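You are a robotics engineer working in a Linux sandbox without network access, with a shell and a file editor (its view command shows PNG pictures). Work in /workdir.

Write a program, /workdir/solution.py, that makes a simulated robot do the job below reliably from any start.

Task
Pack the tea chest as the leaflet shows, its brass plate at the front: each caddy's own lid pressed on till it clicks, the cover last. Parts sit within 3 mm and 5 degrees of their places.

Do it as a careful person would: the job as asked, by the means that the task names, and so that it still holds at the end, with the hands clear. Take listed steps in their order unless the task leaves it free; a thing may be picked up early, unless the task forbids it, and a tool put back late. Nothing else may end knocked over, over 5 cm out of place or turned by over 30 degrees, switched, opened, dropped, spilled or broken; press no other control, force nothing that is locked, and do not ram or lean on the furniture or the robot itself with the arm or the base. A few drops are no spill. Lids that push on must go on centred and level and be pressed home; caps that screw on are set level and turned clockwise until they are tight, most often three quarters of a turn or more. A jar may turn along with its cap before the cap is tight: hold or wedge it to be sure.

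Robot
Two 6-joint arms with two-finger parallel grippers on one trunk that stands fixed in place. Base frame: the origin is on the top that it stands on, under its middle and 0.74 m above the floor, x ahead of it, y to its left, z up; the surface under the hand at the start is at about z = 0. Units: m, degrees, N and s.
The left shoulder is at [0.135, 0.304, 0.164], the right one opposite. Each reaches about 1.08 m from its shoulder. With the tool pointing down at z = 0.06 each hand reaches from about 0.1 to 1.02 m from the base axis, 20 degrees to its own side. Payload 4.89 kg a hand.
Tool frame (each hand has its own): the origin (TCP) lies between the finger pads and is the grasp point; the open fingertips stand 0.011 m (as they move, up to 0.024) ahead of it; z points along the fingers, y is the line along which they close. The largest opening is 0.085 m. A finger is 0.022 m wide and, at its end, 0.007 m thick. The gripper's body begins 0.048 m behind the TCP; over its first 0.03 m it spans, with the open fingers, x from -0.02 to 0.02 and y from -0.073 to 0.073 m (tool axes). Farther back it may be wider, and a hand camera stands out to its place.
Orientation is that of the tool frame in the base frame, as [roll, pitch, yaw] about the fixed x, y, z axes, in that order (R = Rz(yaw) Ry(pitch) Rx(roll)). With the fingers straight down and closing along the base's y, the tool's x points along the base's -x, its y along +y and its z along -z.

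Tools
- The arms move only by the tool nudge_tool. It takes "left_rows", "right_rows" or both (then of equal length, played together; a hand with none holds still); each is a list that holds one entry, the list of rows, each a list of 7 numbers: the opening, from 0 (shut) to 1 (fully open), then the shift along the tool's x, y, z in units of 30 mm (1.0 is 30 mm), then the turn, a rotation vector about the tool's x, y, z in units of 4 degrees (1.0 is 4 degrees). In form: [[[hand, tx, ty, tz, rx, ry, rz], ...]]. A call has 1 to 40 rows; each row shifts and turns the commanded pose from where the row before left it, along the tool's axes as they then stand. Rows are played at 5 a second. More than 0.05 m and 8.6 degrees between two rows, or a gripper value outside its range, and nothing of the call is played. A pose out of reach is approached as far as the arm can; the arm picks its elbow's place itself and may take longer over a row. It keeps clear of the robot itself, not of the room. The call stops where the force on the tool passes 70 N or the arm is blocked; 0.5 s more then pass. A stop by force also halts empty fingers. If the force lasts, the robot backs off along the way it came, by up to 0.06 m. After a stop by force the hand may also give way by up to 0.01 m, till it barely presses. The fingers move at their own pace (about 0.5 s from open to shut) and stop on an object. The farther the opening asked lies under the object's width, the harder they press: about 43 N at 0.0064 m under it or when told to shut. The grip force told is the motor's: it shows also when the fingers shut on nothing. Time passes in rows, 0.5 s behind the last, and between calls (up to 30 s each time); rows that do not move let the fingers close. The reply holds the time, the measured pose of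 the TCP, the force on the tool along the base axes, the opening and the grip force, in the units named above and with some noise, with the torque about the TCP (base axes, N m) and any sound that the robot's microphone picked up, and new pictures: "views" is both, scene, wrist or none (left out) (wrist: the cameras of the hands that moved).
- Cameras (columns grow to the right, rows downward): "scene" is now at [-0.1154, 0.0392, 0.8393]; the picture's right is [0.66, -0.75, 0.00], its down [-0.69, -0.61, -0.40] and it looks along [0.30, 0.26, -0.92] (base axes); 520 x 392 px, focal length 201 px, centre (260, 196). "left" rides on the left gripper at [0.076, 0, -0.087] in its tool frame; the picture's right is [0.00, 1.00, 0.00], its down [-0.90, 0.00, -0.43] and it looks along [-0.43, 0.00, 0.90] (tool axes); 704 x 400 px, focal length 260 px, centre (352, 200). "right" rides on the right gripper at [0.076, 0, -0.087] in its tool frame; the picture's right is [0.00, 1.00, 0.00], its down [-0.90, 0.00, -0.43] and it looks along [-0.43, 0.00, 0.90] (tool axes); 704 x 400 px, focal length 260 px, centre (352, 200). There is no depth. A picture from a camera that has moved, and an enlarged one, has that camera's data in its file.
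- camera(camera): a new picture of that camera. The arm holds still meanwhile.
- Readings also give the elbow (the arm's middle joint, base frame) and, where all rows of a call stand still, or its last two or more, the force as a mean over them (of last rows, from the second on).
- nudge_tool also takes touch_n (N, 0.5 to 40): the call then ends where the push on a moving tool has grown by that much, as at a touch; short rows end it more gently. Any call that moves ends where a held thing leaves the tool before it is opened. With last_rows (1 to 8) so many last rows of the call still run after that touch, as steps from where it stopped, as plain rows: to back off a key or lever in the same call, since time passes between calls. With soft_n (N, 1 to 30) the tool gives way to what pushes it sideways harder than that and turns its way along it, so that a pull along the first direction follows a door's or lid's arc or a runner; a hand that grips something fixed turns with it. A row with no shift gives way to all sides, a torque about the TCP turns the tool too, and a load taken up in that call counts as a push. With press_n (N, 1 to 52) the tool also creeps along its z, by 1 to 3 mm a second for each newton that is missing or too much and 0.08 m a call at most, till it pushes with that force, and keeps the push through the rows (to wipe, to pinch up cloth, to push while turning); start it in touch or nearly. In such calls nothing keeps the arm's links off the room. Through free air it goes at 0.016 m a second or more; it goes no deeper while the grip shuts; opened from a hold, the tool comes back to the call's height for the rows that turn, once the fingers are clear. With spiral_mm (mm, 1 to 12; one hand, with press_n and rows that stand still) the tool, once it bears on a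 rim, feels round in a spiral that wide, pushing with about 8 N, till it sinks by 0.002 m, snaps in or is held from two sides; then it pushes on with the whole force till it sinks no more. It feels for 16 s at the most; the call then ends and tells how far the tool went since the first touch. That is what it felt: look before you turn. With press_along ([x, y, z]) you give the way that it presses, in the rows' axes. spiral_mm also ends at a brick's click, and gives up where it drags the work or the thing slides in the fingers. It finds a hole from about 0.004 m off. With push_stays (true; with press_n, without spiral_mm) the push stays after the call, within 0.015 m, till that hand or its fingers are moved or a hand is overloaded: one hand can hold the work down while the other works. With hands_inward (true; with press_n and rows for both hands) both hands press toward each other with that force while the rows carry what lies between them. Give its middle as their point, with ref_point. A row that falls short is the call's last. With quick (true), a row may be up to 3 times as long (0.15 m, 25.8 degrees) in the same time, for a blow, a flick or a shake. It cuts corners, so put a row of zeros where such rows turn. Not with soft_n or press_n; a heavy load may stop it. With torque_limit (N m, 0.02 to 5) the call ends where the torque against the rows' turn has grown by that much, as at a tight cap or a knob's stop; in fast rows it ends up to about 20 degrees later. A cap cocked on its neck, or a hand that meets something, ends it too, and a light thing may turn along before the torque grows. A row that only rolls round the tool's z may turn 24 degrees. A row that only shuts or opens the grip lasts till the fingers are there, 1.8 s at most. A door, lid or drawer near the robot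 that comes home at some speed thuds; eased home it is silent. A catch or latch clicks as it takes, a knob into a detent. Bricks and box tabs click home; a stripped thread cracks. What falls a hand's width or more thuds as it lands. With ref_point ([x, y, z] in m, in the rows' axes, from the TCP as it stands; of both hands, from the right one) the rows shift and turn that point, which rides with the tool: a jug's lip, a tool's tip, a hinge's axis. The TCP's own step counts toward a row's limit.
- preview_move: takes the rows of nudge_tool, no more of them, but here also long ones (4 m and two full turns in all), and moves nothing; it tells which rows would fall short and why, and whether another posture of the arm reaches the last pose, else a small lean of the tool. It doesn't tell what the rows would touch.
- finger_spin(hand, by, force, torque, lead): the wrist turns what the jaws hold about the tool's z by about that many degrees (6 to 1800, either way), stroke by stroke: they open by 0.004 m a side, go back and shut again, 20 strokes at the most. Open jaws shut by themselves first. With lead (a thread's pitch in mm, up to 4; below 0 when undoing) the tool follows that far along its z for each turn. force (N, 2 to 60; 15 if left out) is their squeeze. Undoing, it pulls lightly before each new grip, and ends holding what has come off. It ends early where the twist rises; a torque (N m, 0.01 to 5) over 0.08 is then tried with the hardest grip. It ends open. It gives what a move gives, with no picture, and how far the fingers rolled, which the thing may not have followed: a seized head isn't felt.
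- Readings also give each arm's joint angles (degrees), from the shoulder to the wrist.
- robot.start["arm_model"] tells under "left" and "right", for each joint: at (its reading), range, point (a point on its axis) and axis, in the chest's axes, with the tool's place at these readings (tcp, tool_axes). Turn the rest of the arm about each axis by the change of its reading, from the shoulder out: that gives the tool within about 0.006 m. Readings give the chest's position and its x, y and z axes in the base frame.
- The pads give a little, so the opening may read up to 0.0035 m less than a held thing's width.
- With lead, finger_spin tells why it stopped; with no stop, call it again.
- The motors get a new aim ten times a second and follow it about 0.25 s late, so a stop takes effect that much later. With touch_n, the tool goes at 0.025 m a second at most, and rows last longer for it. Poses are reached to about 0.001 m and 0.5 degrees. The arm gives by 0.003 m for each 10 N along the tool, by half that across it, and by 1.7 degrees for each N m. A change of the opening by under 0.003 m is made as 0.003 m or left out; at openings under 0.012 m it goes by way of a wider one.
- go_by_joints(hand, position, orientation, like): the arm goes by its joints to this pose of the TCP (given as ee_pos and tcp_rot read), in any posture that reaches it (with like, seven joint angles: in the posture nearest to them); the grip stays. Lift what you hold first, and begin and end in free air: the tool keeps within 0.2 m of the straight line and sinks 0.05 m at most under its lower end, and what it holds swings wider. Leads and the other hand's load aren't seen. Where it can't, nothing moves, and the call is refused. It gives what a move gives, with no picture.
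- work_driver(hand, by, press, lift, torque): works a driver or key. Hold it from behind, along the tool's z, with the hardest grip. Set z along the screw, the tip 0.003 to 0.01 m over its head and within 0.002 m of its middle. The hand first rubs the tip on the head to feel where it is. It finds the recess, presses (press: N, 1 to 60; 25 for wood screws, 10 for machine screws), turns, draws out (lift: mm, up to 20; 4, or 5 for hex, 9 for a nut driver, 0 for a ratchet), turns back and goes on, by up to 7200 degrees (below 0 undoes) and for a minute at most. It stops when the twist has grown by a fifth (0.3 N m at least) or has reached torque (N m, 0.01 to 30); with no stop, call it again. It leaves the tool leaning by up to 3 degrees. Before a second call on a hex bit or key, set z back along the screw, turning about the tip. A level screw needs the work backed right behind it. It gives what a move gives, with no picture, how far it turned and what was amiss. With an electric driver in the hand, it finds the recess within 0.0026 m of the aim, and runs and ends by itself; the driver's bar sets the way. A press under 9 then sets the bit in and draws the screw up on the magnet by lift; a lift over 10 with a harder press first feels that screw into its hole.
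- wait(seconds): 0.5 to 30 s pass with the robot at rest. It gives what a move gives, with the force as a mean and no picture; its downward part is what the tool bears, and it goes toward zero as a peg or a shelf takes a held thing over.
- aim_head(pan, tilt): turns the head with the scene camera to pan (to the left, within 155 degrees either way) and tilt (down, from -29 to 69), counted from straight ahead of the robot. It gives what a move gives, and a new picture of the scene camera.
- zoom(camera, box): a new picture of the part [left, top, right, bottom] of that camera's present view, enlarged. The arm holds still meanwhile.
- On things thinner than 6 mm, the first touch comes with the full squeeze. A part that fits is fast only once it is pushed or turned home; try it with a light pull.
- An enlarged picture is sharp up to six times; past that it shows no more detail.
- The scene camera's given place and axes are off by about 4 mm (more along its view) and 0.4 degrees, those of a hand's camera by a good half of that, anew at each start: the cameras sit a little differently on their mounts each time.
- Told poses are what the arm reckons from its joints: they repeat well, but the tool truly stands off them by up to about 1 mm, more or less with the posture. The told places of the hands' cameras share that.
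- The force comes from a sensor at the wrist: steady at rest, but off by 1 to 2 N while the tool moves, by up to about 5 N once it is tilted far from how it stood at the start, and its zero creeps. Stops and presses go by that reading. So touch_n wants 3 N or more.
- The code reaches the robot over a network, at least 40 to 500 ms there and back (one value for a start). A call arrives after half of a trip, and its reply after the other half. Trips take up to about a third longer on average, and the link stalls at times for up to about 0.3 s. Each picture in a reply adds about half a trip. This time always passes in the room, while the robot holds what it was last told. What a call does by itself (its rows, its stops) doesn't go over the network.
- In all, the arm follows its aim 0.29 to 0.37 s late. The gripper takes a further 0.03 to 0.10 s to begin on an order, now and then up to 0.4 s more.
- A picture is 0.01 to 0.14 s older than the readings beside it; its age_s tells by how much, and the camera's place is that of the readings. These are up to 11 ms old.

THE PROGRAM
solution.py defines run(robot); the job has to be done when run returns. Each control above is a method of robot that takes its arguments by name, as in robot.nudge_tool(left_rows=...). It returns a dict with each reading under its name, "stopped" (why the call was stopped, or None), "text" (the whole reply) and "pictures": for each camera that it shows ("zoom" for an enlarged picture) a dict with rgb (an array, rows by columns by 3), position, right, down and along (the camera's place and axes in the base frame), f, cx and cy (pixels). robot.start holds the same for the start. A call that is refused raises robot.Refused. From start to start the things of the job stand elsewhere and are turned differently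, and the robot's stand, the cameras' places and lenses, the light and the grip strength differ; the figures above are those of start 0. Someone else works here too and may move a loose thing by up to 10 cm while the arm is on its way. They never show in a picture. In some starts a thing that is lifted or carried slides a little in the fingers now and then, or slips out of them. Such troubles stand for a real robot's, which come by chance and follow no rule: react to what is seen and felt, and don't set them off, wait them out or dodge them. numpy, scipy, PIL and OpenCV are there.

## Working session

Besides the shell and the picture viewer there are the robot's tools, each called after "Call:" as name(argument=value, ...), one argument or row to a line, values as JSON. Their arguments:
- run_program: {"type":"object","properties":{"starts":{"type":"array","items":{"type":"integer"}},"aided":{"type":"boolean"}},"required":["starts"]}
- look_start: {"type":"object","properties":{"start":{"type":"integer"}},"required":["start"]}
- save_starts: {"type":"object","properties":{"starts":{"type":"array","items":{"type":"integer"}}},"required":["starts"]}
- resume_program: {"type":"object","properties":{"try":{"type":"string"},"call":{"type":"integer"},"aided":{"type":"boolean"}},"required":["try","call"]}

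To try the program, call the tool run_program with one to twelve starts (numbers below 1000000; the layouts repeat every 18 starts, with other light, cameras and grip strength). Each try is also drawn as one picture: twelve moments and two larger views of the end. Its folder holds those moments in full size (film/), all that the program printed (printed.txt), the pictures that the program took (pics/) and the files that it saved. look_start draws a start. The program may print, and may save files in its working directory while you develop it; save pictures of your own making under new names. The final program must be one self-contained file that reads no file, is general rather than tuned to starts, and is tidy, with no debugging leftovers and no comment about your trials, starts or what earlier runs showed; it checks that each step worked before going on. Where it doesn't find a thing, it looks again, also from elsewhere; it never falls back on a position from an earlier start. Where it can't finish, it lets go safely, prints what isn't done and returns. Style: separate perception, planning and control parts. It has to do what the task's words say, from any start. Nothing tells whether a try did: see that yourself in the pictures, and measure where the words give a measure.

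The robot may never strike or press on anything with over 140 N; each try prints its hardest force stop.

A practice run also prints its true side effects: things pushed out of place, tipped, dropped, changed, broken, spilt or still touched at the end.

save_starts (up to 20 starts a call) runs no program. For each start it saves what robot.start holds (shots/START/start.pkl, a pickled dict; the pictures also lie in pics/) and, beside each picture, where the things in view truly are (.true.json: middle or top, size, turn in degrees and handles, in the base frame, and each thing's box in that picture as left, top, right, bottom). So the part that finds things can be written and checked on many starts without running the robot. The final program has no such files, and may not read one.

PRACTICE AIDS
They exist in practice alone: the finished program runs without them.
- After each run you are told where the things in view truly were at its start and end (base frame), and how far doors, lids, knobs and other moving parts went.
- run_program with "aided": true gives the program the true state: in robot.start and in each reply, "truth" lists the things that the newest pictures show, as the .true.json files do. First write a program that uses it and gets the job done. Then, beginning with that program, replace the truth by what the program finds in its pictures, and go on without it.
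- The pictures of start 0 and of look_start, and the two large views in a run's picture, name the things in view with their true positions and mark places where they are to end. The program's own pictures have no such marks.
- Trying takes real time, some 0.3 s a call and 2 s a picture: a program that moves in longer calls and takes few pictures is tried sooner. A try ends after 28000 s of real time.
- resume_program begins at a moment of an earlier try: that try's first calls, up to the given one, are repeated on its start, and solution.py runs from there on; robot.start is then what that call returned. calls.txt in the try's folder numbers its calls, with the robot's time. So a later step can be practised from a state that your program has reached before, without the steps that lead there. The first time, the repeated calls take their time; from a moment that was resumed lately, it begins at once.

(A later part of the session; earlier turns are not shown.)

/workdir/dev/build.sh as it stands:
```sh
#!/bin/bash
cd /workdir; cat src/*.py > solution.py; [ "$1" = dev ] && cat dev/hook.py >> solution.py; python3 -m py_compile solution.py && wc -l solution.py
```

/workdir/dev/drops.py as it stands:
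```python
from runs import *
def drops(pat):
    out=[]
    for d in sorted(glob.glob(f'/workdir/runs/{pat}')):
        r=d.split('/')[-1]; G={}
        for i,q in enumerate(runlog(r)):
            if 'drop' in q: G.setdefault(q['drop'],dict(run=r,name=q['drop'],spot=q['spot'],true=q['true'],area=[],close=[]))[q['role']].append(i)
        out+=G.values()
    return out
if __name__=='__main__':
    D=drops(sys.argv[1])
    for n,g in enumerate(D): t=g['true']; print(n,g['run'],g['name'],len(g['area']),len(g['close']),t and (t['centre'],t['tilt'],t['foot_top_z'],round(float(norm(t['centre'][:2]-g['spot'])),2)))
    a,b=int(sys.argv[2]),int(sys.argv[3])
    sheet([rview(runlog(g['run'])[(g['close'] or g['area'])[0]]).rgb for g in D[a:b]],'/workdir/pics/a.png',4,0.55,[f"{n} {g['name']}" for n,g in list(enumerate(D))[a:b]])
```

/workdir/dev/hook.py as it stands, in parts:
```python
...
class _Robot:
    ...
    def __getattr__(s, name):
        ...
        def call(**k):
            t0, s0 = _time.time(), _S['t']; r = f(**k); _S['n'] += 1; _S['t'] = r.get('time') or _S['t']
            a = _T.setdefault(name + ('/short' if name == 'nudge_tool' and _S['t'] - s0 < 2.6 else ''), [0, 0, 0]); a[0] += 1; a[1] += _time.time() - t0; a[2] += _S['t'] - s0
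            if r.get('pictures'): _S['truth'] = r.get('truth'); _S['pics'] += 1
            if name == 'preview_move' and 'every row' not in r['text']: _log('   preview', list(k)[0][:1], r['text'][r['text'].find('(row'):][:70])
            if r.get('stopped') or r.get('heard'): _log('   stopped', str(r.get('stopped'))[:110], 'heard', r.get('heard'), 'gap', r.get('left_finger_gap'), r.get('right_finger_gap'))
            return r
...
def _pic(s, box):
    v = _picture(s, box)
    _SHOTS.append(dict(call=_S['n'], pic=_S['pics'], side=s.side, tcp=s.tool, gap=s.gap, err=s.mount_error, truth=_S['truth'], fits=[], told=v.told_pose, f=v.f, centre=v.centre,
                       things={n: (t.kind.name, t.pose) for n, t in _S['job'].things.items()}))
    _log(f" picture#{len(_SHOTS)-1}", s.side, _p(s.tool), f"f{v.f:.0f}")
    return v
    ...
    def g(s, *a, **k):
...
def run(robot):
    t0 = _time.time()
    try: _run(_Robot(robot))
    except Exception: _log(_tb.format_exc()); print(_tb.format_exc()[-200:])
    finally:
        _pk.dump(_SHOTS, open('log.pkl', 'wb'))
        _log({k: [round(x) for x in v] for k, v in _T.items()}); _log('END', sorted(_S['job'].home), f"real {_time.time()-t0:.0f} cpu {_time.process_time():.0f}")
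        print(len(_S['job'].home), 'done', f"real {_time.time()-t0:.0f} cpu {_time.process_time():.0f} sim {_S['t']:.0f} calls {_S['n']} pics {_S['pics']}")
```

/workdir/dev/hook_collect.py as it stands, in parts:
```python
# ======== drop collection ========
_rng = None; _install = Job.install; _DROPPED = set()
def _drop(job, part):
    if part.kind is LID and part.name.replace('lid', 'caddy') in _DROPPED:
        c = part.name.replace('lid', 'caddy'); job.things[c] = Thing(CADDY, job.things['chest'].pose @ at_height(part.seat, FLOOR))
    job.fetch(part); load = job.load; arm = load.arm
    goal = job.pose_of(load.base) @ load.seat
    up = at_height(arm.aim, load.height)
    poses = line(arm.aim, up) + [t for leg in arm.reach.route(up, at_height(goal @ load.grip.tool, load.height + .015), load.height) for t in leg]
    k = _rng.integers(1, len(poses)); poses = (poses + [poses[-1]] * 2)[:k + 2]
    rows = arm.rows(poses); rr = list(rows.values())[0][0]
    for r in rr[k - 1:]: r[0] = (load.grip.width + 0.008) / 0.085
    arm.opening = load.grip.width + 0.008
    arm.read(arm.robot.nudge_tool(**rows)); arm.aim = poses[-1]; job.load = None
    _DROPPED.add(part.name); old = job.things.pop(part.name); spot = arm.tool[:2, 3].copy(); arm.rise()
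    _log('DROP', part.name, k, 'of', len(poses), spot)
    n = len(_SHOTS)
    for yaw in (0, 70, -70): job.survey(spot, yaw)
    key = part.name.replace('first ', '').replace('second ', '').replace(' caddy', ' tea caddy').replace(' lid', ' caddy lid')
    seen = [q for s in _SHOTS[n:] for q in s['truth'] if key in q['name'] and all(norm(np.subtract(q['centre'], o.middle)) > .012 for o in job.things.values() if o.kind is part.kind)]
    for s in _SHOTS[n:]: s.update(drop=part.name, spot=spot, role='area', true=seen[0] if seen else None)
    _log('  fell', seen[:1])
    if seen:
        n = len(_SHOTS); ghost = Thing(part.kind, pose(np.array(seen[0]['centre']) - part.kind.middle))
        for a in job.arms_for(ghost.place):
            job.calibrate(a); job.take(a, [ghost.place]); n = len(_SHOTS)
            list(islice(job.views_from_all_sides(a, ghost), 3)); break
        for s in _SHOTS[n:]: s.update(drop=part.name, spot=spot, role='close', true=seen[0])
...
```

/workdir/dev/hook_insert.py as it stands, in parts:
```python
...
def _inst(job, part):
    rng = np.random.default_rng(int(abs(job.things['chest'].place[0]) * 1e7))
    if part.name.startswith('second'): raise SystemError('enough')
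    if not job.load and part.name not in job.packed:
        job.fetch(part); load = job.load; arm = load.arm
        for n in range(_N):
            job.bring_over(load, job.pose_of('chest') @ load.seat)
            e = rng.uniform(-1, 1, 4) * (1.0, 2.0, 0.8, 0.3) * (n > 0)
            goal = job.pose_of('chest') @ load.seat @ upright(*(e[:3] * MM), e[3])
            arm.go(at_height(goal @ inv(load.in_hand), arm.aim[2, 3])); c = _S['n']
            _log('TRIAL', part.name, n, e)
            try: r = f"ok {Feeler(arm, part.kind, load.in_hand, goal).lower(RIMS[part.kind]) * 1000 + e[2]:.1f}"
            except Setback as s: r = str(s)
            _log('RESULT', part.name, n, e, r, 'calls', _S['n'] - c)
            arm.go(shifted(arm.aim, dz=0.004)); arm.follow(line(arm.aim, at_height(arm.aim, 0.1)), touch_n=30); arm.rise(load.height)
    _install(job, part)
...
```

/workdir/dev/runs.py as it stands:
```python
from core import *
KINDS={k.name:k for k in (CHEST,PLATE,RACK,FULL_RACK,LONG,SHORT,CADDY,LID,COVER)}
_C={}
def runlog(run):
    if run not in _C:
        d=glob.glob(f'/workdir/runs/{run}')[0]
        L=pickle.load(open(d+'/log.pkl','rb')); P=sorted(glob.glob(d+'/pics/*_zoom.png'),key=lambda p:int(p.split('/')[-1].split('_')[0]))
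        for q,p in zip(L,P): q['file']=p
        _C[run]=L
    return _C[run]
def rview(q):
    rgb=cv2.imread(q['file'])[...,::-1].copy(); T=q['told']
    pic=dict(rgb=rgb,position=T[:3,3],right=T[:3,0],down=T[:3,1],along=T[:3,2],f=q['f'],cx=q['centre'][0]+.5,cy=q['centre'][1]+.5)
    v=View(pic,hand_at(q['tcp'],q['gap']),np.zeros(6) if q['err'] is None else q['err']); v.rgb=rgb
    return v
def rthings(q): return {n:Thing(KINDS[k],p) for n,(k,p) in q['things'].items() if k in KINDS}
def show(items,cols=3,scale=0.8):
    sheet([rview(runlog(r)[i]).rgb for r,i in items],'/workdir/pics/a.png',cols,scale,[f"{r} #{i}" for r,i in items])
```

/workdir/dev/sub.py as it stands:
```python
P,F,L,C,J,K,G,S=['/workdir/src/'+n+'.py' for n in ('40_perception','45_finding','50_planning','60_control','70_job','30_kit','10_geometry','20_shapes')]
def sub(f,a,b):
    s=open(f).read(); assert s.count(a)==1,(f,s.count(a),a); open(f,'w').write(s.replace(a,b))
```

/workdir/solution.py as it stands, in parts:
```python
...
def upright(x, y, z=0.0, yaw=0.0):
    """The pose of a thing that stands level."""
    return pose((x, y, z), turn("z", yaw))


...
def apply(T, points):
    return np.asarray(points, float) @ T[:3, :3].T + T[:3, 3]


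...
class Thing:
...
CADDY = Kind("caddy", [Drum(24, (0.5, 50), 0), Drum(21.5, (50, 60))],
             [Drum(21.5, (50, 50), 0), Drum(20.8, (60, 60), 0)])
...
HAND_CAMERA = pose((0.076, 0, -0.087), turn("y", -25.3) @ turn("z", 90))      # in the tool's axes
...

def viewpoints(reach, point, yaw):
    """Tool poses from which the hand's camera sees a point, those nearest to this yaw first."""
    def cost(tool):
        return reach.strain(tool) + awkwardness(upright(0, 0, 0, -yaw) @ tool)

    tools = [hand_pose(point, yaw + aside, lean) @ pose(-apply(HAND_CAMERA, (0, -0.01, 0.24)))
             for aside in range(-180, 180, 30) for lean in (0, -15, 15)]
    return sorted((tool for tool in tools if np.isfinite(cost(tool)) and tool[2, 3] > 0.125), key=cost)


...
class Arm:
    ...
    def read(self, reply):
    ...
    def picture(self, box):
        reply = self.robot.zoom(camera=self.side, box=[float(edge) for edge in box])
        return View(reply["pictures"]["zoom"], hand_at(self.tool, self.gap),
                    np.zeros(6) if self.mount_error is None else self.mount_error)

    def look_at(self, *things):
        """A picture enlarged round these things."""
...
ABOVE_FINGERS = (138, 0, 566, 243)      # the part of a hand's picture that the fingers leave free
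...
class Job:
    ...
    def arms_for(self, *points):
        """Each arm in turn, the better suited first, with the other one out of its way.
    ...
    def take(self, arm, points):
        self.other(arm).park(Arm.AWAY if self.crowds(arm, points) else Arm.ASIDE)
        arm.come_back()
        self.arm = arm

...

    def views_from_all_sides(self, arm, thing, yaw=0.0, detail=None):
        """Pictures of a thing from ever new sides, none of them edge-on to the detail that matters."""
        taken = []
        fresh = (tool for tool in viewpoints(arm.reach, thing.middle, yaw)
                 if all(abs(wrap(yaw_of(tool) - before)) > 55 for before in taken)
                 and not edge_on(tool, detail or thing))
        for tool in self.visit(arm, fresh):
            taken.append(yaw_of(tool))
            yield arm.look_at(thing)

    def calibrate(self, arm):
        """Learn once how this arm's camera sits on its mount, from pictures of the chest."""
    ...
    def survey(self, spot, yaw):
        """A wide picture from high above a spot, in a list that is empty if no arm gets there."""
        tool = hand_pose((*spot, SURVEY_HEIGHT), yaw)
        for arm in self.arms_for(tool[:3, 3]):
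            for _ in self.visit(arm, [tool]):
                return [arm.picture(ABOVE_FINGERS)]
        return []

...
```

View /workdir/pics/a.png

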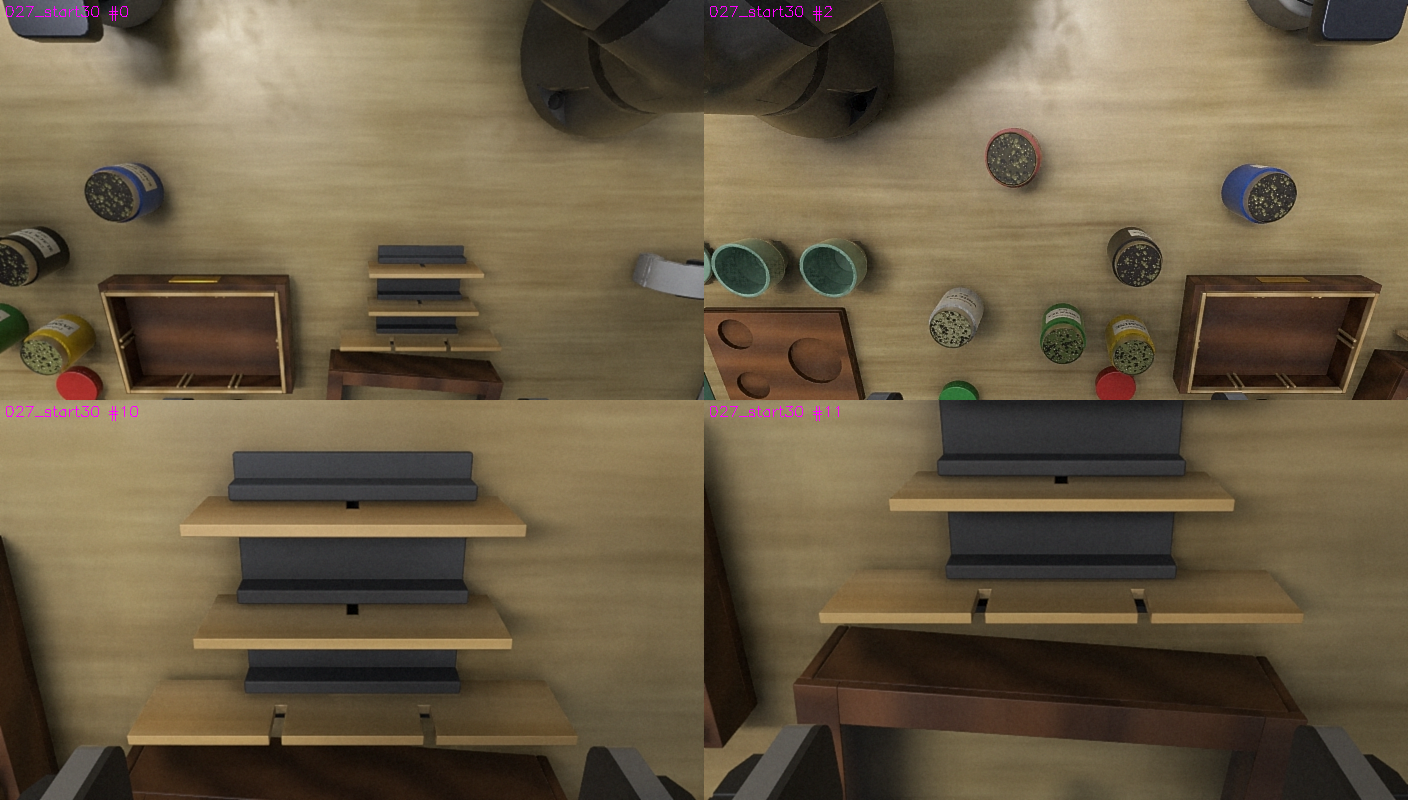

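```bash
cd /workdir; python3 - <<'E'
import sys; sys.path.insert(0,'dev')
from sub import *
sub(L,'''def viewpoints(reach, point, yaw):
    """Tool poses from which the hand's camera sees a point, those nearest to this yaw first."""''','''CLOSE, WIDE = (0, -0.01, 0.24), (0, -0.045, 0.34)       # where the point looked at lies, in the camera's axes


def viewpoints(reach, point, yaw, framing):
    """Tool poses from which the hand's camera sees a point, those nearest to this yaw first."""''')
sub(L,"apply(HAND_CAMERA, (0, -0.01, 0.24))","apply(HAND_CAMERA, framing)")
sub(J,"def views_from_all_sides(self, arm, thing, yaw=0.0, detail=None):","def views_from_all_sides(self, arm, thing, yaw=0.0, detail=None, framing=CLOSE):")
sub(J,"viewpoints(arm.reach, thing.middle, yaw)","viewpoints(arm.reach, thing.middle, yaw, framing)")
sub(J,"            yield arm.look_at(thing)\n","            yield arm.look_at(thing) if framing is CLOSE else arm.picture(ABOVE_FINGERS)\n")
s=open('dev/hook.py').read()
s=s.replace("if r.get('pictures'): _S['truth'] = r.get('truth'); _S['pics'] += 1","if r.get('pictures'): _S['truth'] = r.get('truth'); _S['pics'] += 1; _S['rgb'] = list(r['pictures'].values())[0]['rgb']")
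s=s.replace("_SHOTS.append(dict(call=","_SHOTS.append(dict(jpg=cv2.imencode('.jpg', _S['rgb'][..., ::-1], [cv2.IMWRITE_JPEG_QUALITY, 97, cv2.IMWRITE_JPEG_SAMPLING_FACTOR, cv2.IMWRITE_JPEG_SAMPLING_FACTOR_444])[1] if len(_SHOTS) < 190 else None, packed=set(_S['job'].packed), call=")
open('dev/hook.py','w').write(s)
s=open('dev/runs.py').read()
s=s.replace("rgb=cv2.imread(q['file'])[...,::-1].copy()","rgb=(cv2.imdecode(q['jpg'],1) if q.get('jpg') is not None else cv2.imread(q['file']))[...,::-1].copy()")
open('dev/runs.py','w').write(s)
s=open('dev/hook_collect.py').read()
s=s.replace('''    for yaw in (0, 70, -70): job.survey(spot, yaw)
''','''    ghost = Thing(CADDY, upright(*spot))
    for a in job.arms_for(ghost.place):
        job.calibrate(a); job.take(a, [ghost.place]); n = len(_SHOTS)
        list(islice(job.views_from_all_sides(a, ghost, framing=WIDE), 3)); break
''')
s=s.replace("all(norm(np.subtract(q['centre'], o.middle)) > .012 for o in job.things.values() if o.kind is part.kind)]","all(norm(np.subtract(q['centre'], o)) > .012 for o in _GONE + [o.middle for o in job.things.values() if o.kind is part.kind])]\n    _GONE.extend(q['centre'] for q in seen[:1])")
s=s.replace("_rng = None;","_GONE = []; _rng = None;")
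s=s.replace("raise SystemError('enough')","raise SystemError")
open('dev/hook_collect.py','w').write(s)
s=open('dev/hook.py').read()
s=s.replace("    except Exception: _log","    except SystemError: pass\n    except Exception: _log")
open('dev/hook.py','w').write(s)
E
dev/build.sh dev; (echo "_MODE='div'"; cat dev/hook_collect.py) >> solution.py; python3 -c "import cv2; print(cv2.IMWRITE_JPEG_SAMPLING_FACTOR_444)"
```

```text
1758 solution.py
1118481
```

Call:
run_program(
  starts=[22],
  aided=true,
)

```text
start 22: the program ran to its end; ended at 151 s after 114 calls; force stops 0; side effects: none; picture: runs/028_start22/film.png
truly, at the start (base frame, m): long divider middle [0.287, 0.22, 0.026], turned -90.0 degrees; short divider middle [0.247, 0.22, 0.026], turned -90.0 degrees; short divider middle [0.207, 0.22, 0.026], turned -90.0 degrees; green tea caddy middle [0.285, -0.24, 0.03], turned -86.0 degrees; red tea caddy middle [0.141, -0.29, 0.03], turned -101.0 degrees; yellow tea caddy middle [0.285, -0.168, 0.03], turned -99.0 degrees; blue tea caddy middle [0.135, -0.069, 0.03], turned -78.0 degrees; white tea caddy middle [0.273, -0.34, 0.03], turned -104.0 degrees; black tea caddy middle [0.2, -0.18, 0.03], turned -121.0 degrees; chest cover middle [0.4, 0.222, 0.037], turned -92.0 degrees; green caddy lid middle [0.457, -0.308, 0.008], turned -89.0 degrees; red caddy lid middle [0.366, -0.166, 0.008], turned -91.0 degrees; yellow caddy lid middle [0.436, -0.112, 0.008], turned -81.0 degrees; blue caddy lid middle [0.374, -0.271, 0.008], turned -87.0 degrees; white caddy lid middle [0.435, -0.183, 0.008], turned -99.0 degrees; black caddy lid middle [0.413, -0.014, 0.008], turned -71.0 degrees
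truly, at the end (base frame, m): long divider middle [0.287, -0.016, 0.03], turned 90.0 degrees; short divider middle [0.249, 0.234, 0.026], turned -90.0 degrees; short divider middle [0.242, 0.152, 0.022], turned -75.0 degrees; green tea caddy middle [0.285, -0.24, 0.03], turned -86.0 degrees; red tea caddy middle [0.141, -0.29, 0.03], turned -101.0 degrees; yellow tea caddy middle [0.285, -0.168, 0.03], turned -99.0 degrees; blue tea caddy middle [0.135, -0.069, 0.03], turned -78.0 degrees; black tea caddy middle [0.2, -0.18, 0.03], turned -121.0 degrees; chest cover middle [0.4, 0.222, 0.037], turned -92.0 degrees; green caddy lid middle [0.457, -0.308, 0.008], turned -89.0 degrees; red caddy lid middle [0.366, -0.166, 0.008], turned -91.0 degrees; yellow caddy lid middle [0.436, -0.112, 0.008], turned -81.0 degrees; blue caddy lid middle [0.374, -0.271, 0.008], turned -87.0 degrees; white caddy lid middle [0.435, -0.183, 0.008], turned -99.0 degrees; black caddy lid middle [0.413, -0.014, 0.008], turned -71.0 degrees; tea chest middle [0.287, -0.016, 0.021], turned -90.0 degrees
first short divider: the left arm stopped: it fell short
1 done real 134 cpu 10 sim 151 calls 114 pics 25
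```

```bash
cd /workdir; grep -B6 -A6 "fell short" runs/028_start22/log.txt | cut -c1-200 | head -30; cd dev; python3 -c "
from drops import *
D=drops('028*'); print([(g['name'],g['area'],g['close'],g['true']) for g in D])
show([(g['run'],i) for g in D for i in g['area']+g['close']],3,0.66)"
```

```text
[('second short divider', [19, 20, 21], [22, 23, 24], {'name': 'short divider', 'centre': [0.249, 0.234, 0.026], 'size': [0.111, 0.004, 0.044], 'yaw': -90.0, 'tilt': 7, 'foot_top_z': [0.004, 0.048]})]
```

View /workdir/pics/a.png

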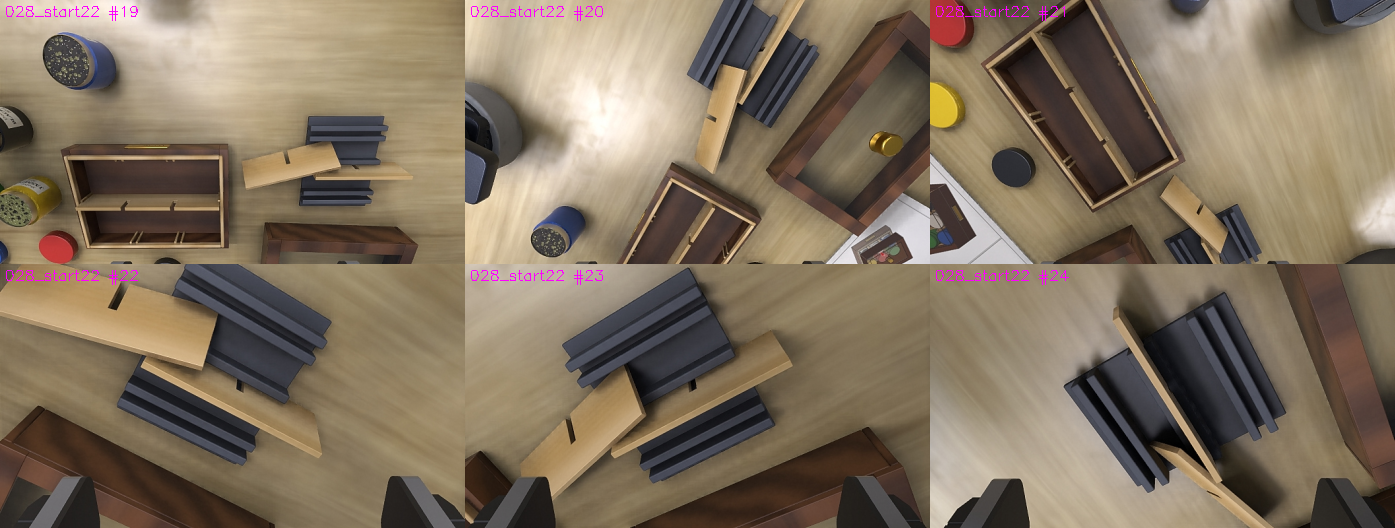

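```bash
cd /workdir; python3 - <<'E'
s=open('dev/hook_collect.py').read()
s=s.replace("arm.read(arm.robot.nudge_tool(**rows)); arm.aim = poses[-1]; job.load = None","arm.read(arm.robot.nudge_tool(**rows)); arm.aim, arm.aim_known = arm.tool, False; job.load = None")
open('dev/hook_collect.py','w').write(s)
E
dev/build.sh dev; (echo "_MODE='div'"; cat dev/hook_collect.py) >> solution.py
```

```text
1758 solution.py
```

Call:
run_program(
  starts=[19,20,21,23,24,25,26,27,28,29],
  aided=true,
)

```text
start 19: the program ran to its end; ended at 183 s after 123 calls; force stops 0; side effects: none; picture: runs/029_start19/film.png
truly, at the start (base frame, m): long divider middle [0.287, 0.62, 0.026], turned -90.0 degrees; short divider middle [0.247, 0.62, 0.026], turned -90.0 degrees; short divider middle [0.207, 0.62, 0.026], turned -90.0 degrees; green tea caddy middle [0.289, 0.148, 0.03], turned -81.0 degrees; red tea caddy middle [0.122, 0.161, 0.03], turned -88.0 degrees; yellow tea caddy middle [0.291, 0.241, 0.03], turned -83.0 degrees; blue tea caddy middle [0.162, 0.347, 0.03], turned -84.0 degrees; white tea caddy middle [0.202, 0.036, 0.03], turned -119.0 degrees; black tea caddy middle [0.197, 0.146, 0.03], turned -78.0 degrees; chest cover middle [0.414, 0.61, 0.037], turned -95.0 degrees; green caddy lid middle [0.299, 0.019, 0.008], turned -52.0 degrees; red caddy lid middle [0.375, 0.225, 0.008], turned -101.0 degrees; yellow caddy lid middle [0.433, 0.304, 0.008], turned -103.0 degrees; blue caddy lid middle [0.393, 0.149, 0.008], turned -95.0 degrees; white caddy lid middle [0.457, 0.225, 0.008], turned -81.0 degrees; black caddy lid middle [0.434, 0.453, 0.008], turned -110.0 degrees
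truly, at the end (base frame, m): long divider middle [0.331, 0.422, 0.038], turned -126.0 degrees; short divider middle [0.249, 0.619, 0.026], turned -90.0 degrees; short divider middle [0.232, 0.63, 0.021], turned -90.0 degrees; green tea caddy middle [0.289, 0.148, 0.03], turned -81.0 degrees; red tea caddy middle [0.122, 0.161, 0.03], turned -88.0 degrees; white tea caddy middle [0.202, 0.036, 0.03], turned -119.0 degrees; black tea caddy middle [0.197, 0.146, 0.03], turned -78.0 degrees; chest cover middle [0.414, 0.61, 0.037], turned -95.0 degrees; green caddy lid middle [0.299, 0.019, 0.008], turned -52.0 degrees; yellow caddy lid middle [0.433, 0.304, 0.008], turned -103.0 degrees; blue caddy lid middle [0.393, 0.149, 0.008], turned -95.0 degrees; white caddy lid middle [0.457, 0.225, 0.008], turned -81.0 degrees; black caddy lid middle [0.434, 0.453, 0.008], turned -110.0 degrees; tea chest middle [0.287, 0.385, 0.021], turned -90.0 degrees; head band middle [0.212, 0.945, 0.043], turned -90.0 degrees; strap arm middle [0.127, 1.007, 0.068], turned 0.0 degrees
0 done real 166 cpu 11 sim 183 calls 123 pics 35

start 20: the program ran to its end; ended at 220 s after 147 calls; force stops 0; side effects: none; picture: runs/029_start20/film.png
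truly, at the start (base frame, m): long divider middle [0.287, 0.62, 0.026], turned -90.0 degrees; short divider middle [0.247, 0.62, 0.026], turned -90.0 degrees; green tea caddy middle [0.294, 0.144, 0.03], turned -80.0 degrees; red tea caddy middle [0.108, 0.195, 0.03], turned -62.0 degrees; yellow tea caddy middle [0.293, 0.239, 0.03], turned -93.0 degrees; blue tea caddy middle [0.209, 0.233, 0.03], turned -73.0 degrees; white tea caddy middle [0.227, 0.048, 0.03], turned -38.0 degrees; black tea caddy middle [0.214, 0.139, 0.03], turned -77.0 degrees; chest cover middle [0.384, 0.649, 0.037], turned -83.0 degrees; green caddy lid middle [0.333, 0.067, 0.008], turned -80.0 degrees; red caddy lid middle [0.36, 0.233, 0.008], turned -85.0 degrees; yellow caddy lid middle [0.429, 0.311, 0.008], turned -87.0 degrees; blue caddy lid middle [0.397, 0.147, 0.008], turned -80.0 degrees; white caddy lid middle [0.445, 0.223, 0.008], turned -72.0 degrees; black caddy lid middle [0.408, 0.477, 0.008], turned -116.0 degrees; leaflet middle [0.593, -0.065, 0.133], turned -90.0 degrees
truly, at the end (base frame, m): long divider middle [0.289, 0.57, 0.019], turned -88.0 degrees; short divider middle [0.289, 0.529, 0.034], turned -129.0 degrees; short divider middle [0.453, 0.501, 0.002], turned -72.0 degrees; green tea caddy middle [0.294, 0.144, 0.03], turned -80.0 degrees; red tea caddy middle [0.108, 0.195, 0.03], turned -62.0 degrees; yellow tea caddy middle [0.293, 0.239, 0.03], turned -93.0 degrees; blue tea caddy middle [0.209, 0.233, 0.03], turned -73.0 degrees; white tea caddy middle [0.227, 0.048, 0.03], turned -38.0 degrees; black tea caddy middle [0.214, 0.139, 0.03], turned -77.0 degrees; chest cover middle [0.384, 0.649, 0.037], turned -83.0 degrees; green caddy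 lid middle [0.333, 0.067, 0.008], turned -80.0 degrees; red caddy lid middle [0.36, 0.233, 0.008], turned -85.0 degrees; yellow caddy lid middle [0.429, 0.311, 0.008], turned -87.0 degrees; blue caddy lid middle [0.397, 0.147, 0.008], turned -80.0 degrees; white caddy lid middle [0.445, 0.223, 0.008], turned -72.0 degrees; black caddy lid middle [0.408, 0.477, 0.008], turned -116.0 degrees
0 done real 208 cpu 20 sim 220 calls 147 pics 42

start 21: the program ran to its end; ended at 203 s after 142 calls; force stops 0; side effects: none; picture: runs/029_start21/film.png
truly, at the start (base frame, m): long divider middle [0.287, 0.22, 0.026], turned -90.0 degrees; short divider middle [0.247, 0.22, 0.026], turned -90.0 degrees; short divider middle [0.207, 0.22, 0.026], turned -90.0 degrees; green tea caddy middle [0.292, -0.246, 0.03], turned -93.0 degrees; red tea caddy middle [0.114, -0.221, 0.03], turned -59.0 degrees; yellow tea caddy middle [0.293, -0.151, 0.03], turned -89.0 degrees; blue tea caddy middle [0.148, -0.084, 0.03], turned -125.0 degrees; white tea caddy middle [0.192, -0.337, 0.03], turned -92.0 degrees; black tea caddy middle [0.206, -0.162, 0.03], turned -106.0 degrees; chest cover middle [0.394, 0.247, 0.037], turned -82.0 degrees; green caddy lid middle [0.356, -0.374, 0.008], turned -74.0 degrees; red caddy lid middle [0.364, -0.178, 0.008], turned -91.0 degrees; yellow caddy lid middle [0.43, -0.1, 0.008], turned -98.0 degrees; blue caddy lid middle [0.366, -0.298, 0.008], turned -72.0 degrees; white caddy lid middle [0.442, -0.217, 0.008], turned -91.0 degrees; black caddy lid middle [0.403, 0.06, 0.008], turned -62.0 degrees
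truly, at the end (base frame, m): long divider middle [0.305, 0.029, 0.044], turned 33.0 degrees; short divider middle [0.23, 0.222, 0.02], turned -90.0 degrees; short divider middle [0.152, 0.095, 0.002], turned -144.0 degrees; green tea caddy middle [0.292, -0.246, 0.03], turned -93.0 degrees; red tea caddy middle [0.114, -0.221, 0.03], turned -59.0 degrees; yellow tea caddy middle [0.293, -0.151, 0.03], turned -89.0 degrees; blue tea caddy middle [0.148, -0.084, 0.03], turned -125.0 degrees; white tea caddy middle [0.192, -0.337, 0.03], turned -92.0 degrees; black tea caddy middle [0.206, -0.162, 0.03], turned -106.0 degrees; chest cover middle [0.394, 0.247, 0.037], turned -82.0 degrees; green caddy lid middle [0.356, -0.374, 0.008], turned -74.0 degrees; red caddy lid middle [0.364, -0.178, 0.008], turned -91.0 degrees; yellow caddy lid middle [0.43, -0.1, 0.008], turned -98.0 degrees; blue caddy lid middle [0.366, -0.298, 0.008], turned -72.0 degrees; white caddy lid middle [0.442, -0.217, 0.008], turned -91.0 degrees; black caddy lid middle [0.403, 0.06, 0.008], turned -62.0 degrees
second short divider: the left arm stopped: stopped in row 2 (left hand): the force on the tool changed by as much as was asked; the commanded pose now lies on the row's line, as far along as the tool got
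second short divider: the left arm stopped: stopped in row 2 (left hand): the force on the tool changed by as much as was asked; the commanded pose now lies on the row's line, as far along as the tool got
0 done real 190 cpu 12 sim 203 calls 142 pics 39

start 23: the program ran to its end; ended at 246 s after 164 calls; force stops 0; side effects: none; picture: runs/029_start23/film.png
truly, at the start (base frame, m): long divider middle [0.287, 0.22, 0.026], turned -90.0 degrees; short divider middle [0.247, 0.22, 0.026], turned -90.0 degrees; short divider middle [0.207, 0.22, 0.026], turned -90.0 degrees; green tea caddy middle [0.298, -0.258, 0.03], turned -83.0 degrees; red tea caddy middle [0.119, -0.219, 0.03], turned -73.0 degrees; yellow tea caddy middle [0.282, -0.177, 0.03], turned -89.0 degrees; blue tea caddy middle [0.118, -0.109, 0.03], turned -86.0 degrees; white tea caddy middle [0.293, -0.344, 0.03], turned -92.0 degrees; black tea caddy middle [0.196, -0.16, 0.03], turned -68.0 degrees; chest cover middle [0.383, 0.329, 0.037], turned 93.0 degrees; green caddy lid middle [0.367, -0.345, 0.008], turned -83.0 degrees; red caddy lid middle [0.383, -0.182, 0.008], turned -92.0 degrees; yellow caddy lid middle [0.443, -0.1, 0.008], turned 172.0 degrees; blue caddy lid middle [0.4, -0.269, 0.008], turned -98.0 degrees; white caddy lid middle [0.447, -0.18, 0.008], turned -90.0 degrees; black caddy lid middle [0.44, -0.007, 0.008], turned -105.0 degrees
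truly, at the end (base frame, m): long divider middle [0.29, 0.144, 0.046], turned -89.0 degrees; short divider middle [0.169, 0.125, 0.002], turned 154.0 degrees; short divider middle [0.215, 0.181, 0.02], turned -83.0 degrees; green tea caddy middle [0.298, -0.258, 0.03], turned -83.0 degrees; red tea caddy middle [0.119, -0.219, 0.03], turned -73.0 degrees; yellow tea caddy middle [0.282, -0.177, 0.03], turned -89.0 degrees; blue tea caddy middle [0.118, -0.109, 0.03], turned -86.0 degrees; white tea caddy middle [0.293, -0.344, 0.03], turned -92.0 degrees; black tea caddy middle [0.196, -0.16, 0.03], turned -68.0 degrees; chest cover middle [0.383, 0.329, 0.037], turned 93.0 degrees; green caddy lid middle [0.367, -0.345, 0.008], turned -83.0 degrees; red caddy lid middle [0.383, -0.182, 0.008], turned -92.0 degrees; yellow caddy lid middle [0.443, -0.1, 0.008], turned 172.0 degrees; blue caddy lid middle [0.4, -0.269, 0.008], turned -98.0 degrees; white caddy lid middle [0.447, -0.18, 0.008], turned -90.0 degrees; black caddy lid middle [0.44, -0.007, 0.008], turned -105.0 degrees
0 done real 228 cpu 23 sim 246 calls 164 pics 47

start 24: the program ran to its end; ended at 219 s after 146 calls; force stops 0; side effects: hs arm1 is still touched; picture: runs/029_start24/film.png
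truly, at the start (base frame, m): long divider middle [0.287, 0.22, 0.026], turned -90.0 degrees; short divider middle [0.247, 0.22, 0.026], turned -90.0 degrees; short divider middle [0.207, 0.22, 0.026], turned -90.0 degrees; green tea caddy middle [0.29, -0.244, 0.03], turned -85.0 degrees; red tea caddy middle [0.067, -0.197, 0.03], turned -17.0 degrees; yellow tea caddy middle [0.281, -0.16, 0.03], turned -80.0 degrees; blue tea caddy middle [0.115, -0.113, 0.03], turned -102.0 degrees; white tea caddy middle [0.198, -0.363, 0.03], turned -65.0 degrees; black tea caddy middle [0.167, -0.228, 0.03], turned -115.0 degrees; chest cover middle [0.374, 0.201, 0.037], turned -90.0 degrees; green caddy lid middle [0.396, -0.34, 0.008], turned -120.0 degrees; red caddy lid middle [0.372, -0.176, 0.008], turned -83.0 degrees; yellow caddy lid middle [0.412, -0.1, 0.008], turned -90.0 degrees; blue caddy lid middle [0.444, -0.254, 0.008], turned -64.0 degrees; white caddy lid middle [0.447, -0.18, 0.008], turned -90.0 degrees; black caddy lid middle [0.423, -0.02, 0.008], turned 164.0 degrees
truly, at the end (base frame, m): long divider middle [0.287, -0.014, 0.03], turned 90.0 degrees; short divider middle [0.248, 0.22, 0.026], turned -90.0 degrees; short divider middle [0.24, 0.12, 0.002], turned -158.0 degrees; green tea caddy middle [0.29, -0.244, 0.03], turned -85.0 degrees; red tea caddy middle [0.067, -0.197, 0.03], turned -17.0 degrees; yellow tea caddy middle [0.281, -0.16, 0.03], turned -80.0 degrees; blue tea caddy middle [0.115, -0.113, 0.03], turned -102.0 degrees; white tea caddy middle [0.198, -0.363, 0.03], turned -65.0 degrees; black tea caddy middle [0.167, -0.228, 0.03], turned -115.0 degrees; chest cover middle [0.374, 0.201, 0.037], turned -90.0 degrees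; green caddy lid middle [0.396, -0.34, 0.008], turned -120.0 degrees; red caddy lid middle [0.372, -0.176, 0.008], turned -83.0 degrees; yellow caddy lid middle [0.412, -0.1, 0.008], turned -90.0 degrees; blue caddy lid middle [0.444, -0.254, 0.008], turned -64.0 degrees; white caddy lid middle [0.447, -0.18, 0.008], turned -90.0 degrees; black caddy lid middle [0.423, -0.02, 0.008], turned 164.0 degrees
long divider: no arm can carry it
1 done real 233 cpu 12 sim 218 calls 146 pics 35

start 25: the program ran to its end; ended at 167 s after 125 calls; force stops 0; side effects: none; picture: runs/029_start25/film.png
truly, at the start (base frame, m): long divider middle [0.287, 0.67, 0.026], turned -90.0 degrees; short divider middle [0.247, 0.67, 0.026], turned -90.0 degrees; green tea caddy middle [0.302, 0.204, 0.03], turned -95.0 degrees; red tea caddy middle [0.091, 0.168, 0.03], turned -69.0 degrees; yellow tea caddy middle [0.298, 0.285, 0.03], turned -81.0 degrees; blue tea caddy middle [0.156, 0.3, 0.03], turned -79.0 degrees; white tea caddy middle [0.266, 0.124, 0.03], turned -54.0 degrees; black tea caddy middle [0.188, 0.172, 0.03], turned -88.0 degrees; chest cover middle [0.385, 0.643, 0.037], turned -90.0 degrees; green caddy lid middle [0.442, 0.133, 0.008], turned -92.0 degrees; red caddy lid middle [0.375, 0.285, 0.008], turned -8.0 degrees; yellow caddy lid middle [0.408, 0.355, 0.008], turned 92.0 degrees; blue caddy lid middle [0.392, 0.203, 0.008], turned -90.0 degrees; white caddy lid middle [0.448, 0.271, 0.008], turned -96.0 degrees; black caddy lid middle [0.405, 0.43, 0.008], turned -111.0 degrees; leaflet middle [0.593, -0.015, 0.133], turned -90.0 degrees
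truly, at the end (base frame, m): long divider middle [0.287, 0.675, 0.026], turned -90.0 degrees; short divider middle [0.32, 0.441, 0.034], turned 166.0 degrees; short divider middle [0.314, 0.485, 0.033], turned -162.0 degrees; green tea caddy middle [0.302, 0.204, 0.03], turned -95.0 degrees; yellow tea caddy middle [0.298, 0.285, 0.03], turned -81.0 degrees; white tea caddy middle [0.266, 0.124, 0.03], turned -54.0 degrees; black tea caddy middle [0.188, 0.172, 0.03], turned -88.0 degrees; chest cover middle [0.381, 0.673, 0.037], turned -91.0 degrees; green caddy lid middle [0.442, 0.133, 0.008], turned -92.0 degrees; red caddy lid middle [0.375, 0.285, 0.008], turned -8.0 degrees; yellow caddy lid middle [0.408, 0.355, 0.008], turned 92.0 degrees; blue caddy lid middle [0.392, 0.203, 0.008], turned -90.0 degrees; white caddy lid middle [0.448, 0.271, 0.008], turned -96.0 degrees; black caddy lid middle [0.405, 0.43, 0.008], turned -111.0 degrees; tea chest middle [0.287, 0.435, 0.021], turned -90.0 degrees; leaflet middle [0.588, 0.435, 0.133], turned -90.0 degrees
0 done real 159 cpu 11 sim 167 calls 125 pics 35

start 26: the program ran to its end; ended at 161 s after 123 calls; force stops 0; side effects: none; picture: runs/029_start26/film.png
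truly, at the start (base frame, m): long divider middle [0.337, 0.27, 0.026], turned -90.0 degrees; short divider middle [0.297, 0.27, 0.026], turned -90.0 degrees; short divider middle [0.257, 0.27, 0.026], turned -90.0 degrees; green tea caddy middle [0.332, -0.21, 0.03], turned -92.0 degrees; red tea caddy middle [0.135, -0.248, 0.03], turned -58.0 degrees; yellow tea caddy middle [0.334, -0.122, 0.03], turned -94.0 degrees; blue tea caddy middle [0.16, 0.001, 0.03], turned -124.0 degrees; white tea caddy middle [0.34, -0.317, 0.03], turned -63.0 degrees; black tea caddy middle [0.248, -0.238, 0.03], turned -98.0 degrees; chest cover middle [0.436, 0.259, 0.037], turned -93.0 degrees; green caddy lid middle [0.488, -0.223, 0.008], turned -86.0 degrees; red caddy lid middle [0.407, -0.119, 0.008], turned -91.0 degrees; yellow caddy lid middle [0.458, -0.054, 0.008], turned -92.0 degrees; blue caddy lid middle [0.405, -0.207, 0.008], turned -81.0 degrees; white caddy lid middle [0.476, -0.123, 0.008], turned -78.0 degrees; black caddy lid middle [0.47, 0.088, 0.008], turned 22.0 degrees
truly, at the end (base frame, m): long divider middle [0.337, 0.269, 0.026], turned -90.0 degrees; short divider middle [0.309, 0.234, 0.018], turned -87.0 degrees; short divider middle [0.348, 0.0, 0.027], turned -130.0 degrees; green tea caddy middle [0.332, -0.21, 0.03], turned -92.0 degrees; red tea caddy middle [0.135, -0.248, 0.03], turned -58.0 degrees; yellow tea caddy middle [0.334, -0.122, 0.03], turned -94.0 degrees; blue tea caddy middle [0.16, 0.001, 0.03], turned -124.0 degrees; white tea caddy middle [0.34, -0.317, 0.03], turned -63.0 degrees; black tea caddy middle [0.248, -0.238, 0.03], turned -98.0 degrees; chest cover middle [0.436, 0.259, 0.037], turned -93.0 degrees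; green caddy lid middle [0.488, -0.223, 0.008], turned -86.0 degrees; red caddy lid middle [0.407, -0.119, 0.008], turned -91.0 degrees; yellow caddy lid middle [0.458, -0.054, 0.008], turned -92.0 degrees; blue caddy lid middle [0.405, -0.207, 0.008], turned -81.0 degrees; white caddy lid middle [0.476, -0.123, 0.008], turned -78.0 degrees; black caddy lid middle [0.47, 0.088, 0.008], turned 22.0 degrees
0 done real 156 cpu 11 sim 161 calls 123 pics 35

start 27: the program ran to its end; ended at 213 s after 163 calls; force stops 0; side effects: none; picture: runs/029_start27/film.png
truly, at the start (base frame, m): long divider middle [0.337, 0.67, 0.026], turned -90.0 degrees; short divider middle [0.297, 0.67, 0.026], turned -90.0 degrees; short divider middle [0.257, 0.67, 0.026], turned -90.0 degrees; green tea caddy middle [0.337, 0.2, 0.03], turned -90.0 degrees; red tea caddy middle [0.177, 0.161, 0.03], turned -86.0 degrees; yellow tea caddy middle [0.332, 0.289, 0.03], turned -90.0 degrees; blue tea caddy middle [0.21, 0.306, 0.03], turned -76.0 degrees; white tea caddy middle [0.276, 0.099, 0.03], turned -80.0 degrees; black tea caddy middle [0.254, 0.2, 0.03], turned -90.0 degrees; chest cover middle [0.431, 0.669, 0.037], turned -96.0 degrees; green caddy lid middle [0.495, 0.105, 0.008], turned -105.0 degrees; red caddy lid middle [0.429, 0.284, 0.008], turned -96.0 degrees; yellow caddy lid middle [0.449, 0.364, 0.008], turned -96.0 degrees; blue caddy lid middle [0.431, 0.189, 0.008], turned -76.0 degrees; white caddy lid middle [0.511, 0.242, 0.008], turned -112.0 degrees; black caddy lid middle [0.45, 0.43, 0.008], turned -90.0 degrees
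truly, at the end (base frame, m): long divider middle [0.338, 0.437, 0.03], turned -90.0 degrees; short divider middle [0.337, 0.465, 0.03], turned -180.0 degrees; short divider middle [0.256, 0.667, 0.026], turned -90.0 degrees; green tea caddy middle [0.337, 0.2, 0.03], turned -90.0 degrees; red tea caddy middle [0.177, 0.161, 0.03], turned -86.0 degrees; yellow tea caddy middle [0.332, 0.289, 0.03], turned -90.0 degrees; blue tea caddy middle [0.21, 0.306, 0.03], turned -76.0 degrees; white tea caddy middle [0.276, 0.099, 0.03], turned -80.0 degrees; black tea caddy middle [0.254, 0.2, 0.03], turned -90.0 degrees; chest cover middle [0.431, 0.669, 0.037], turned -96.0 degrees; green caddy lid middle [0.495, 0.105, 0.008], turned -105.0 degrees; red caddy lid middle [0.429, 0.284, 0.008], turned -96.0 degrees; yellow caddy lid middle [0.449, 0.364, 0.008], turned -96.0 degrees; blue caddy lid middle [0.431, 0.189, 0.008], turned -76.0 degrees; white caddy lid middle [0.511, 0.242, 0.008], turned -112.0 degrees; black caddy lid middle [0.45, 0.43, 0.008], turned -90.0 degrees
2 done real 231 cpu 16 sim 212 calls 163 pics 31

start 28: the program ran to its end; ended at 193 s after 123 calls; force stops 0; side effects: none; picture: runs/029_start28/film.png
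truly, at the start (base frame, m): long divider middle [0.287, 0.22, 0.026], turned -90.0 degrees; short divider middle [0.247, 0.22, 0.026], turned -90.0 degrees; short divider middle [0.207, 0.22, 0.026], turned -90.0 degrees; green tea caddy middle [0.296, -0.259, 0.03], turned -90.0 degrees; red tea caddy middle [0.075, -0.249, 0.03], turned -75.0 degrees; yellow tea caddy middle [0.28, -0.162, 0.03], turned -83.0 degrees; blue tea caddy middle [0.159, -0.075, 0.03], turned -105.0 degrees; white tea caddy middle [0.203, -0.335, 0.03], turned -67.0 degrees; black tea caddy middle [0.211, -0.24, 0.03], turned -115.0 degrees; chest cover middle [0.389, 0.218, 0.037], turned -85.0 degrees; green caddy lid middle [0.367, -0.349, 0.008], turned -105.0 degrees; red caddy lid middle [0.373, -0.179, 0.008], turned -87.0 degrees; yellow caddy lid middle [0.436, -0.107, 0.008], turned -72.0 degrees; blue caddy lid middle [0.397, -0.259, 0.008], turned -79.0 degrees; white caddy lid middle [0.447, -0.18, 0.008], turned -90.0 degrees; black caddy lid middle [0.42, 0.04, 0.008], turned -106.0 degrees
truly, at the end (base frame, m): long divider middle [0.281, 0.112, 0.016], turned -12.0 degrees; short divider middle [0.221, 0.132, 0.03], turned 79.0 degrees; short divider middle [0.202, 0.13, 0.032], turned -81.0 degrees; green tea caddy middle [0.296, -0.259, 0.03], turned -90.0 degrees; red tea caddy middle [0.075, -0.249, 0.03], turned -75.0 degrees; yellow tea caddy middle [0.28, -0.162, 0.03], turned -83.0 degrees; blue tea caddy middle [0.159, -0.075, 0.03], turned -105.0 degrees; white tea caddy middle [0.203, -0.335, 0.03], turned -67.0 degrees; black tea caddy middle [0.211, -0.24, 0.03], turned -115.0 degrees; chest cover middle [0.389, 0.219, 0.037], turned -86.0 degrees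; green caddy lid middle [0.367, -0.349, 0.008], turned -105.0 degrees; red caddy lid middle [0.373, -0.179, 0.008], turned -87.0 degrees; yellow caddy lid middle [0.436, -0.107, 0.008], turned -72.0 degrees; blue caddy lid middle [0.397, -0.259, 0.008], turned -79.0 degrees; white caddy lid middle [0.447, -0.18, 0.008], turned -90.0 degrees; black caddy lid middle [0.42, 0.04, 0.008], turned -106.0 degrees
0 done real 175 cpu 11 sim 192 calls 123 pics 35

start 29: the program ran to its end; ended at 188 s after 147 calls; force stops 0; side effects: none; picture: runs/029_start29/film.png
truly, at the start (base frame, m): long divider middle [0.337, 0.27, 0.026], turned -90.0 degrees; short divider middle [0.297, 0.27, 0.026], turned -90.0 degrees; short divider middle [0.257, 0.27, 0.026], turned -90.0 degrees; green tea caddy middle [0.332, -0.205, 0.03], turned -180.0 degrees; red tea caddy middle [0.143, -0.246, 0.03], turned -75.0 degrees; yellow tea caddy middle [0.34, -0.12, 0.03], turned -88.0 degrees; blue tea caddy middle [0.176, -0.071, 0.03], turned -70.0 degrees; white tea caddy middle [0.245, -0.295, 0.03], turned -102.0 degrees; black tea caddy middle [0.197, -0.15, 0.03], turned -66.0 degrees; chest cover middle [0.424, 0.285, 0.037], turned -89.0 degrees; green caddy lid middle [0.422, -0.302, 0.008], turned 176.0 degrees; red caddy lid middle [0.409, -0.129, 0.008], turned -99.0 degrees; yellow caddy lid middle [0.459, -0.039, 0.008], turned -83.0 degrees; blue caddy lid middle [0.441, -0.228, 0.008], turned -94.0 degrees; white caddy lid middle [0.478, -0.157, 0.008], turned 178.0 degrees; black caddy lid middle [0.461, 0.08, 0.008], turned -101.0 degrees
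truly, at the end (base frame, m): long divider middle [0.336, 0.034, 0.03], turned -90.0 degrees; short divider middle [0.336, 0.063, 0.03], turned 180.0 degrees; short divider middle [0.278, 0.269, 0.02], turned -89.0 degrees; green tea caddy middle [0.332, -0.205, 0.03], turned -180.0 degrees; red tea caddy middle [0.143, -0.246, 0.03], turned -75.0 degrees; yellow tea caddy middle [0.34, -0.12, 0.03], turned -88.0 degrees; blue tea caddy middle [0.176, -0.071, 0.03], turned -70.0 degrees; white tea caddy middle [0.245, -0.295, 0.03], turned -102.0 degrees; black tea caddy middle [0.197, -0.15, 0.03], turned -66.0 degrees; chest cover middle [0.424, 0.285, 0.037], turned -89.0 degrees; green caddy lid middle [0.422, -0.302, 0.008], turned 176.0 degrees; red caddy lid middle [0.409, -0.129, 0.008], turned -99.0 degrees; yellow caddy lid middle [0.459, -0.039, 0.008], turned -83.0 degrees; blue caddy lid middle [0.441, -0.228, 0.008], turned -94.0 degrees; white caddy lid middle [0.478, -0.157, 0.008], turned 178.0 degrees; black caddy lid middle [0.461, 0.08, 0.008], turned -101.0 degrees
2 done real 213 cpu 11 sim 188 calls 147 pics 27
```

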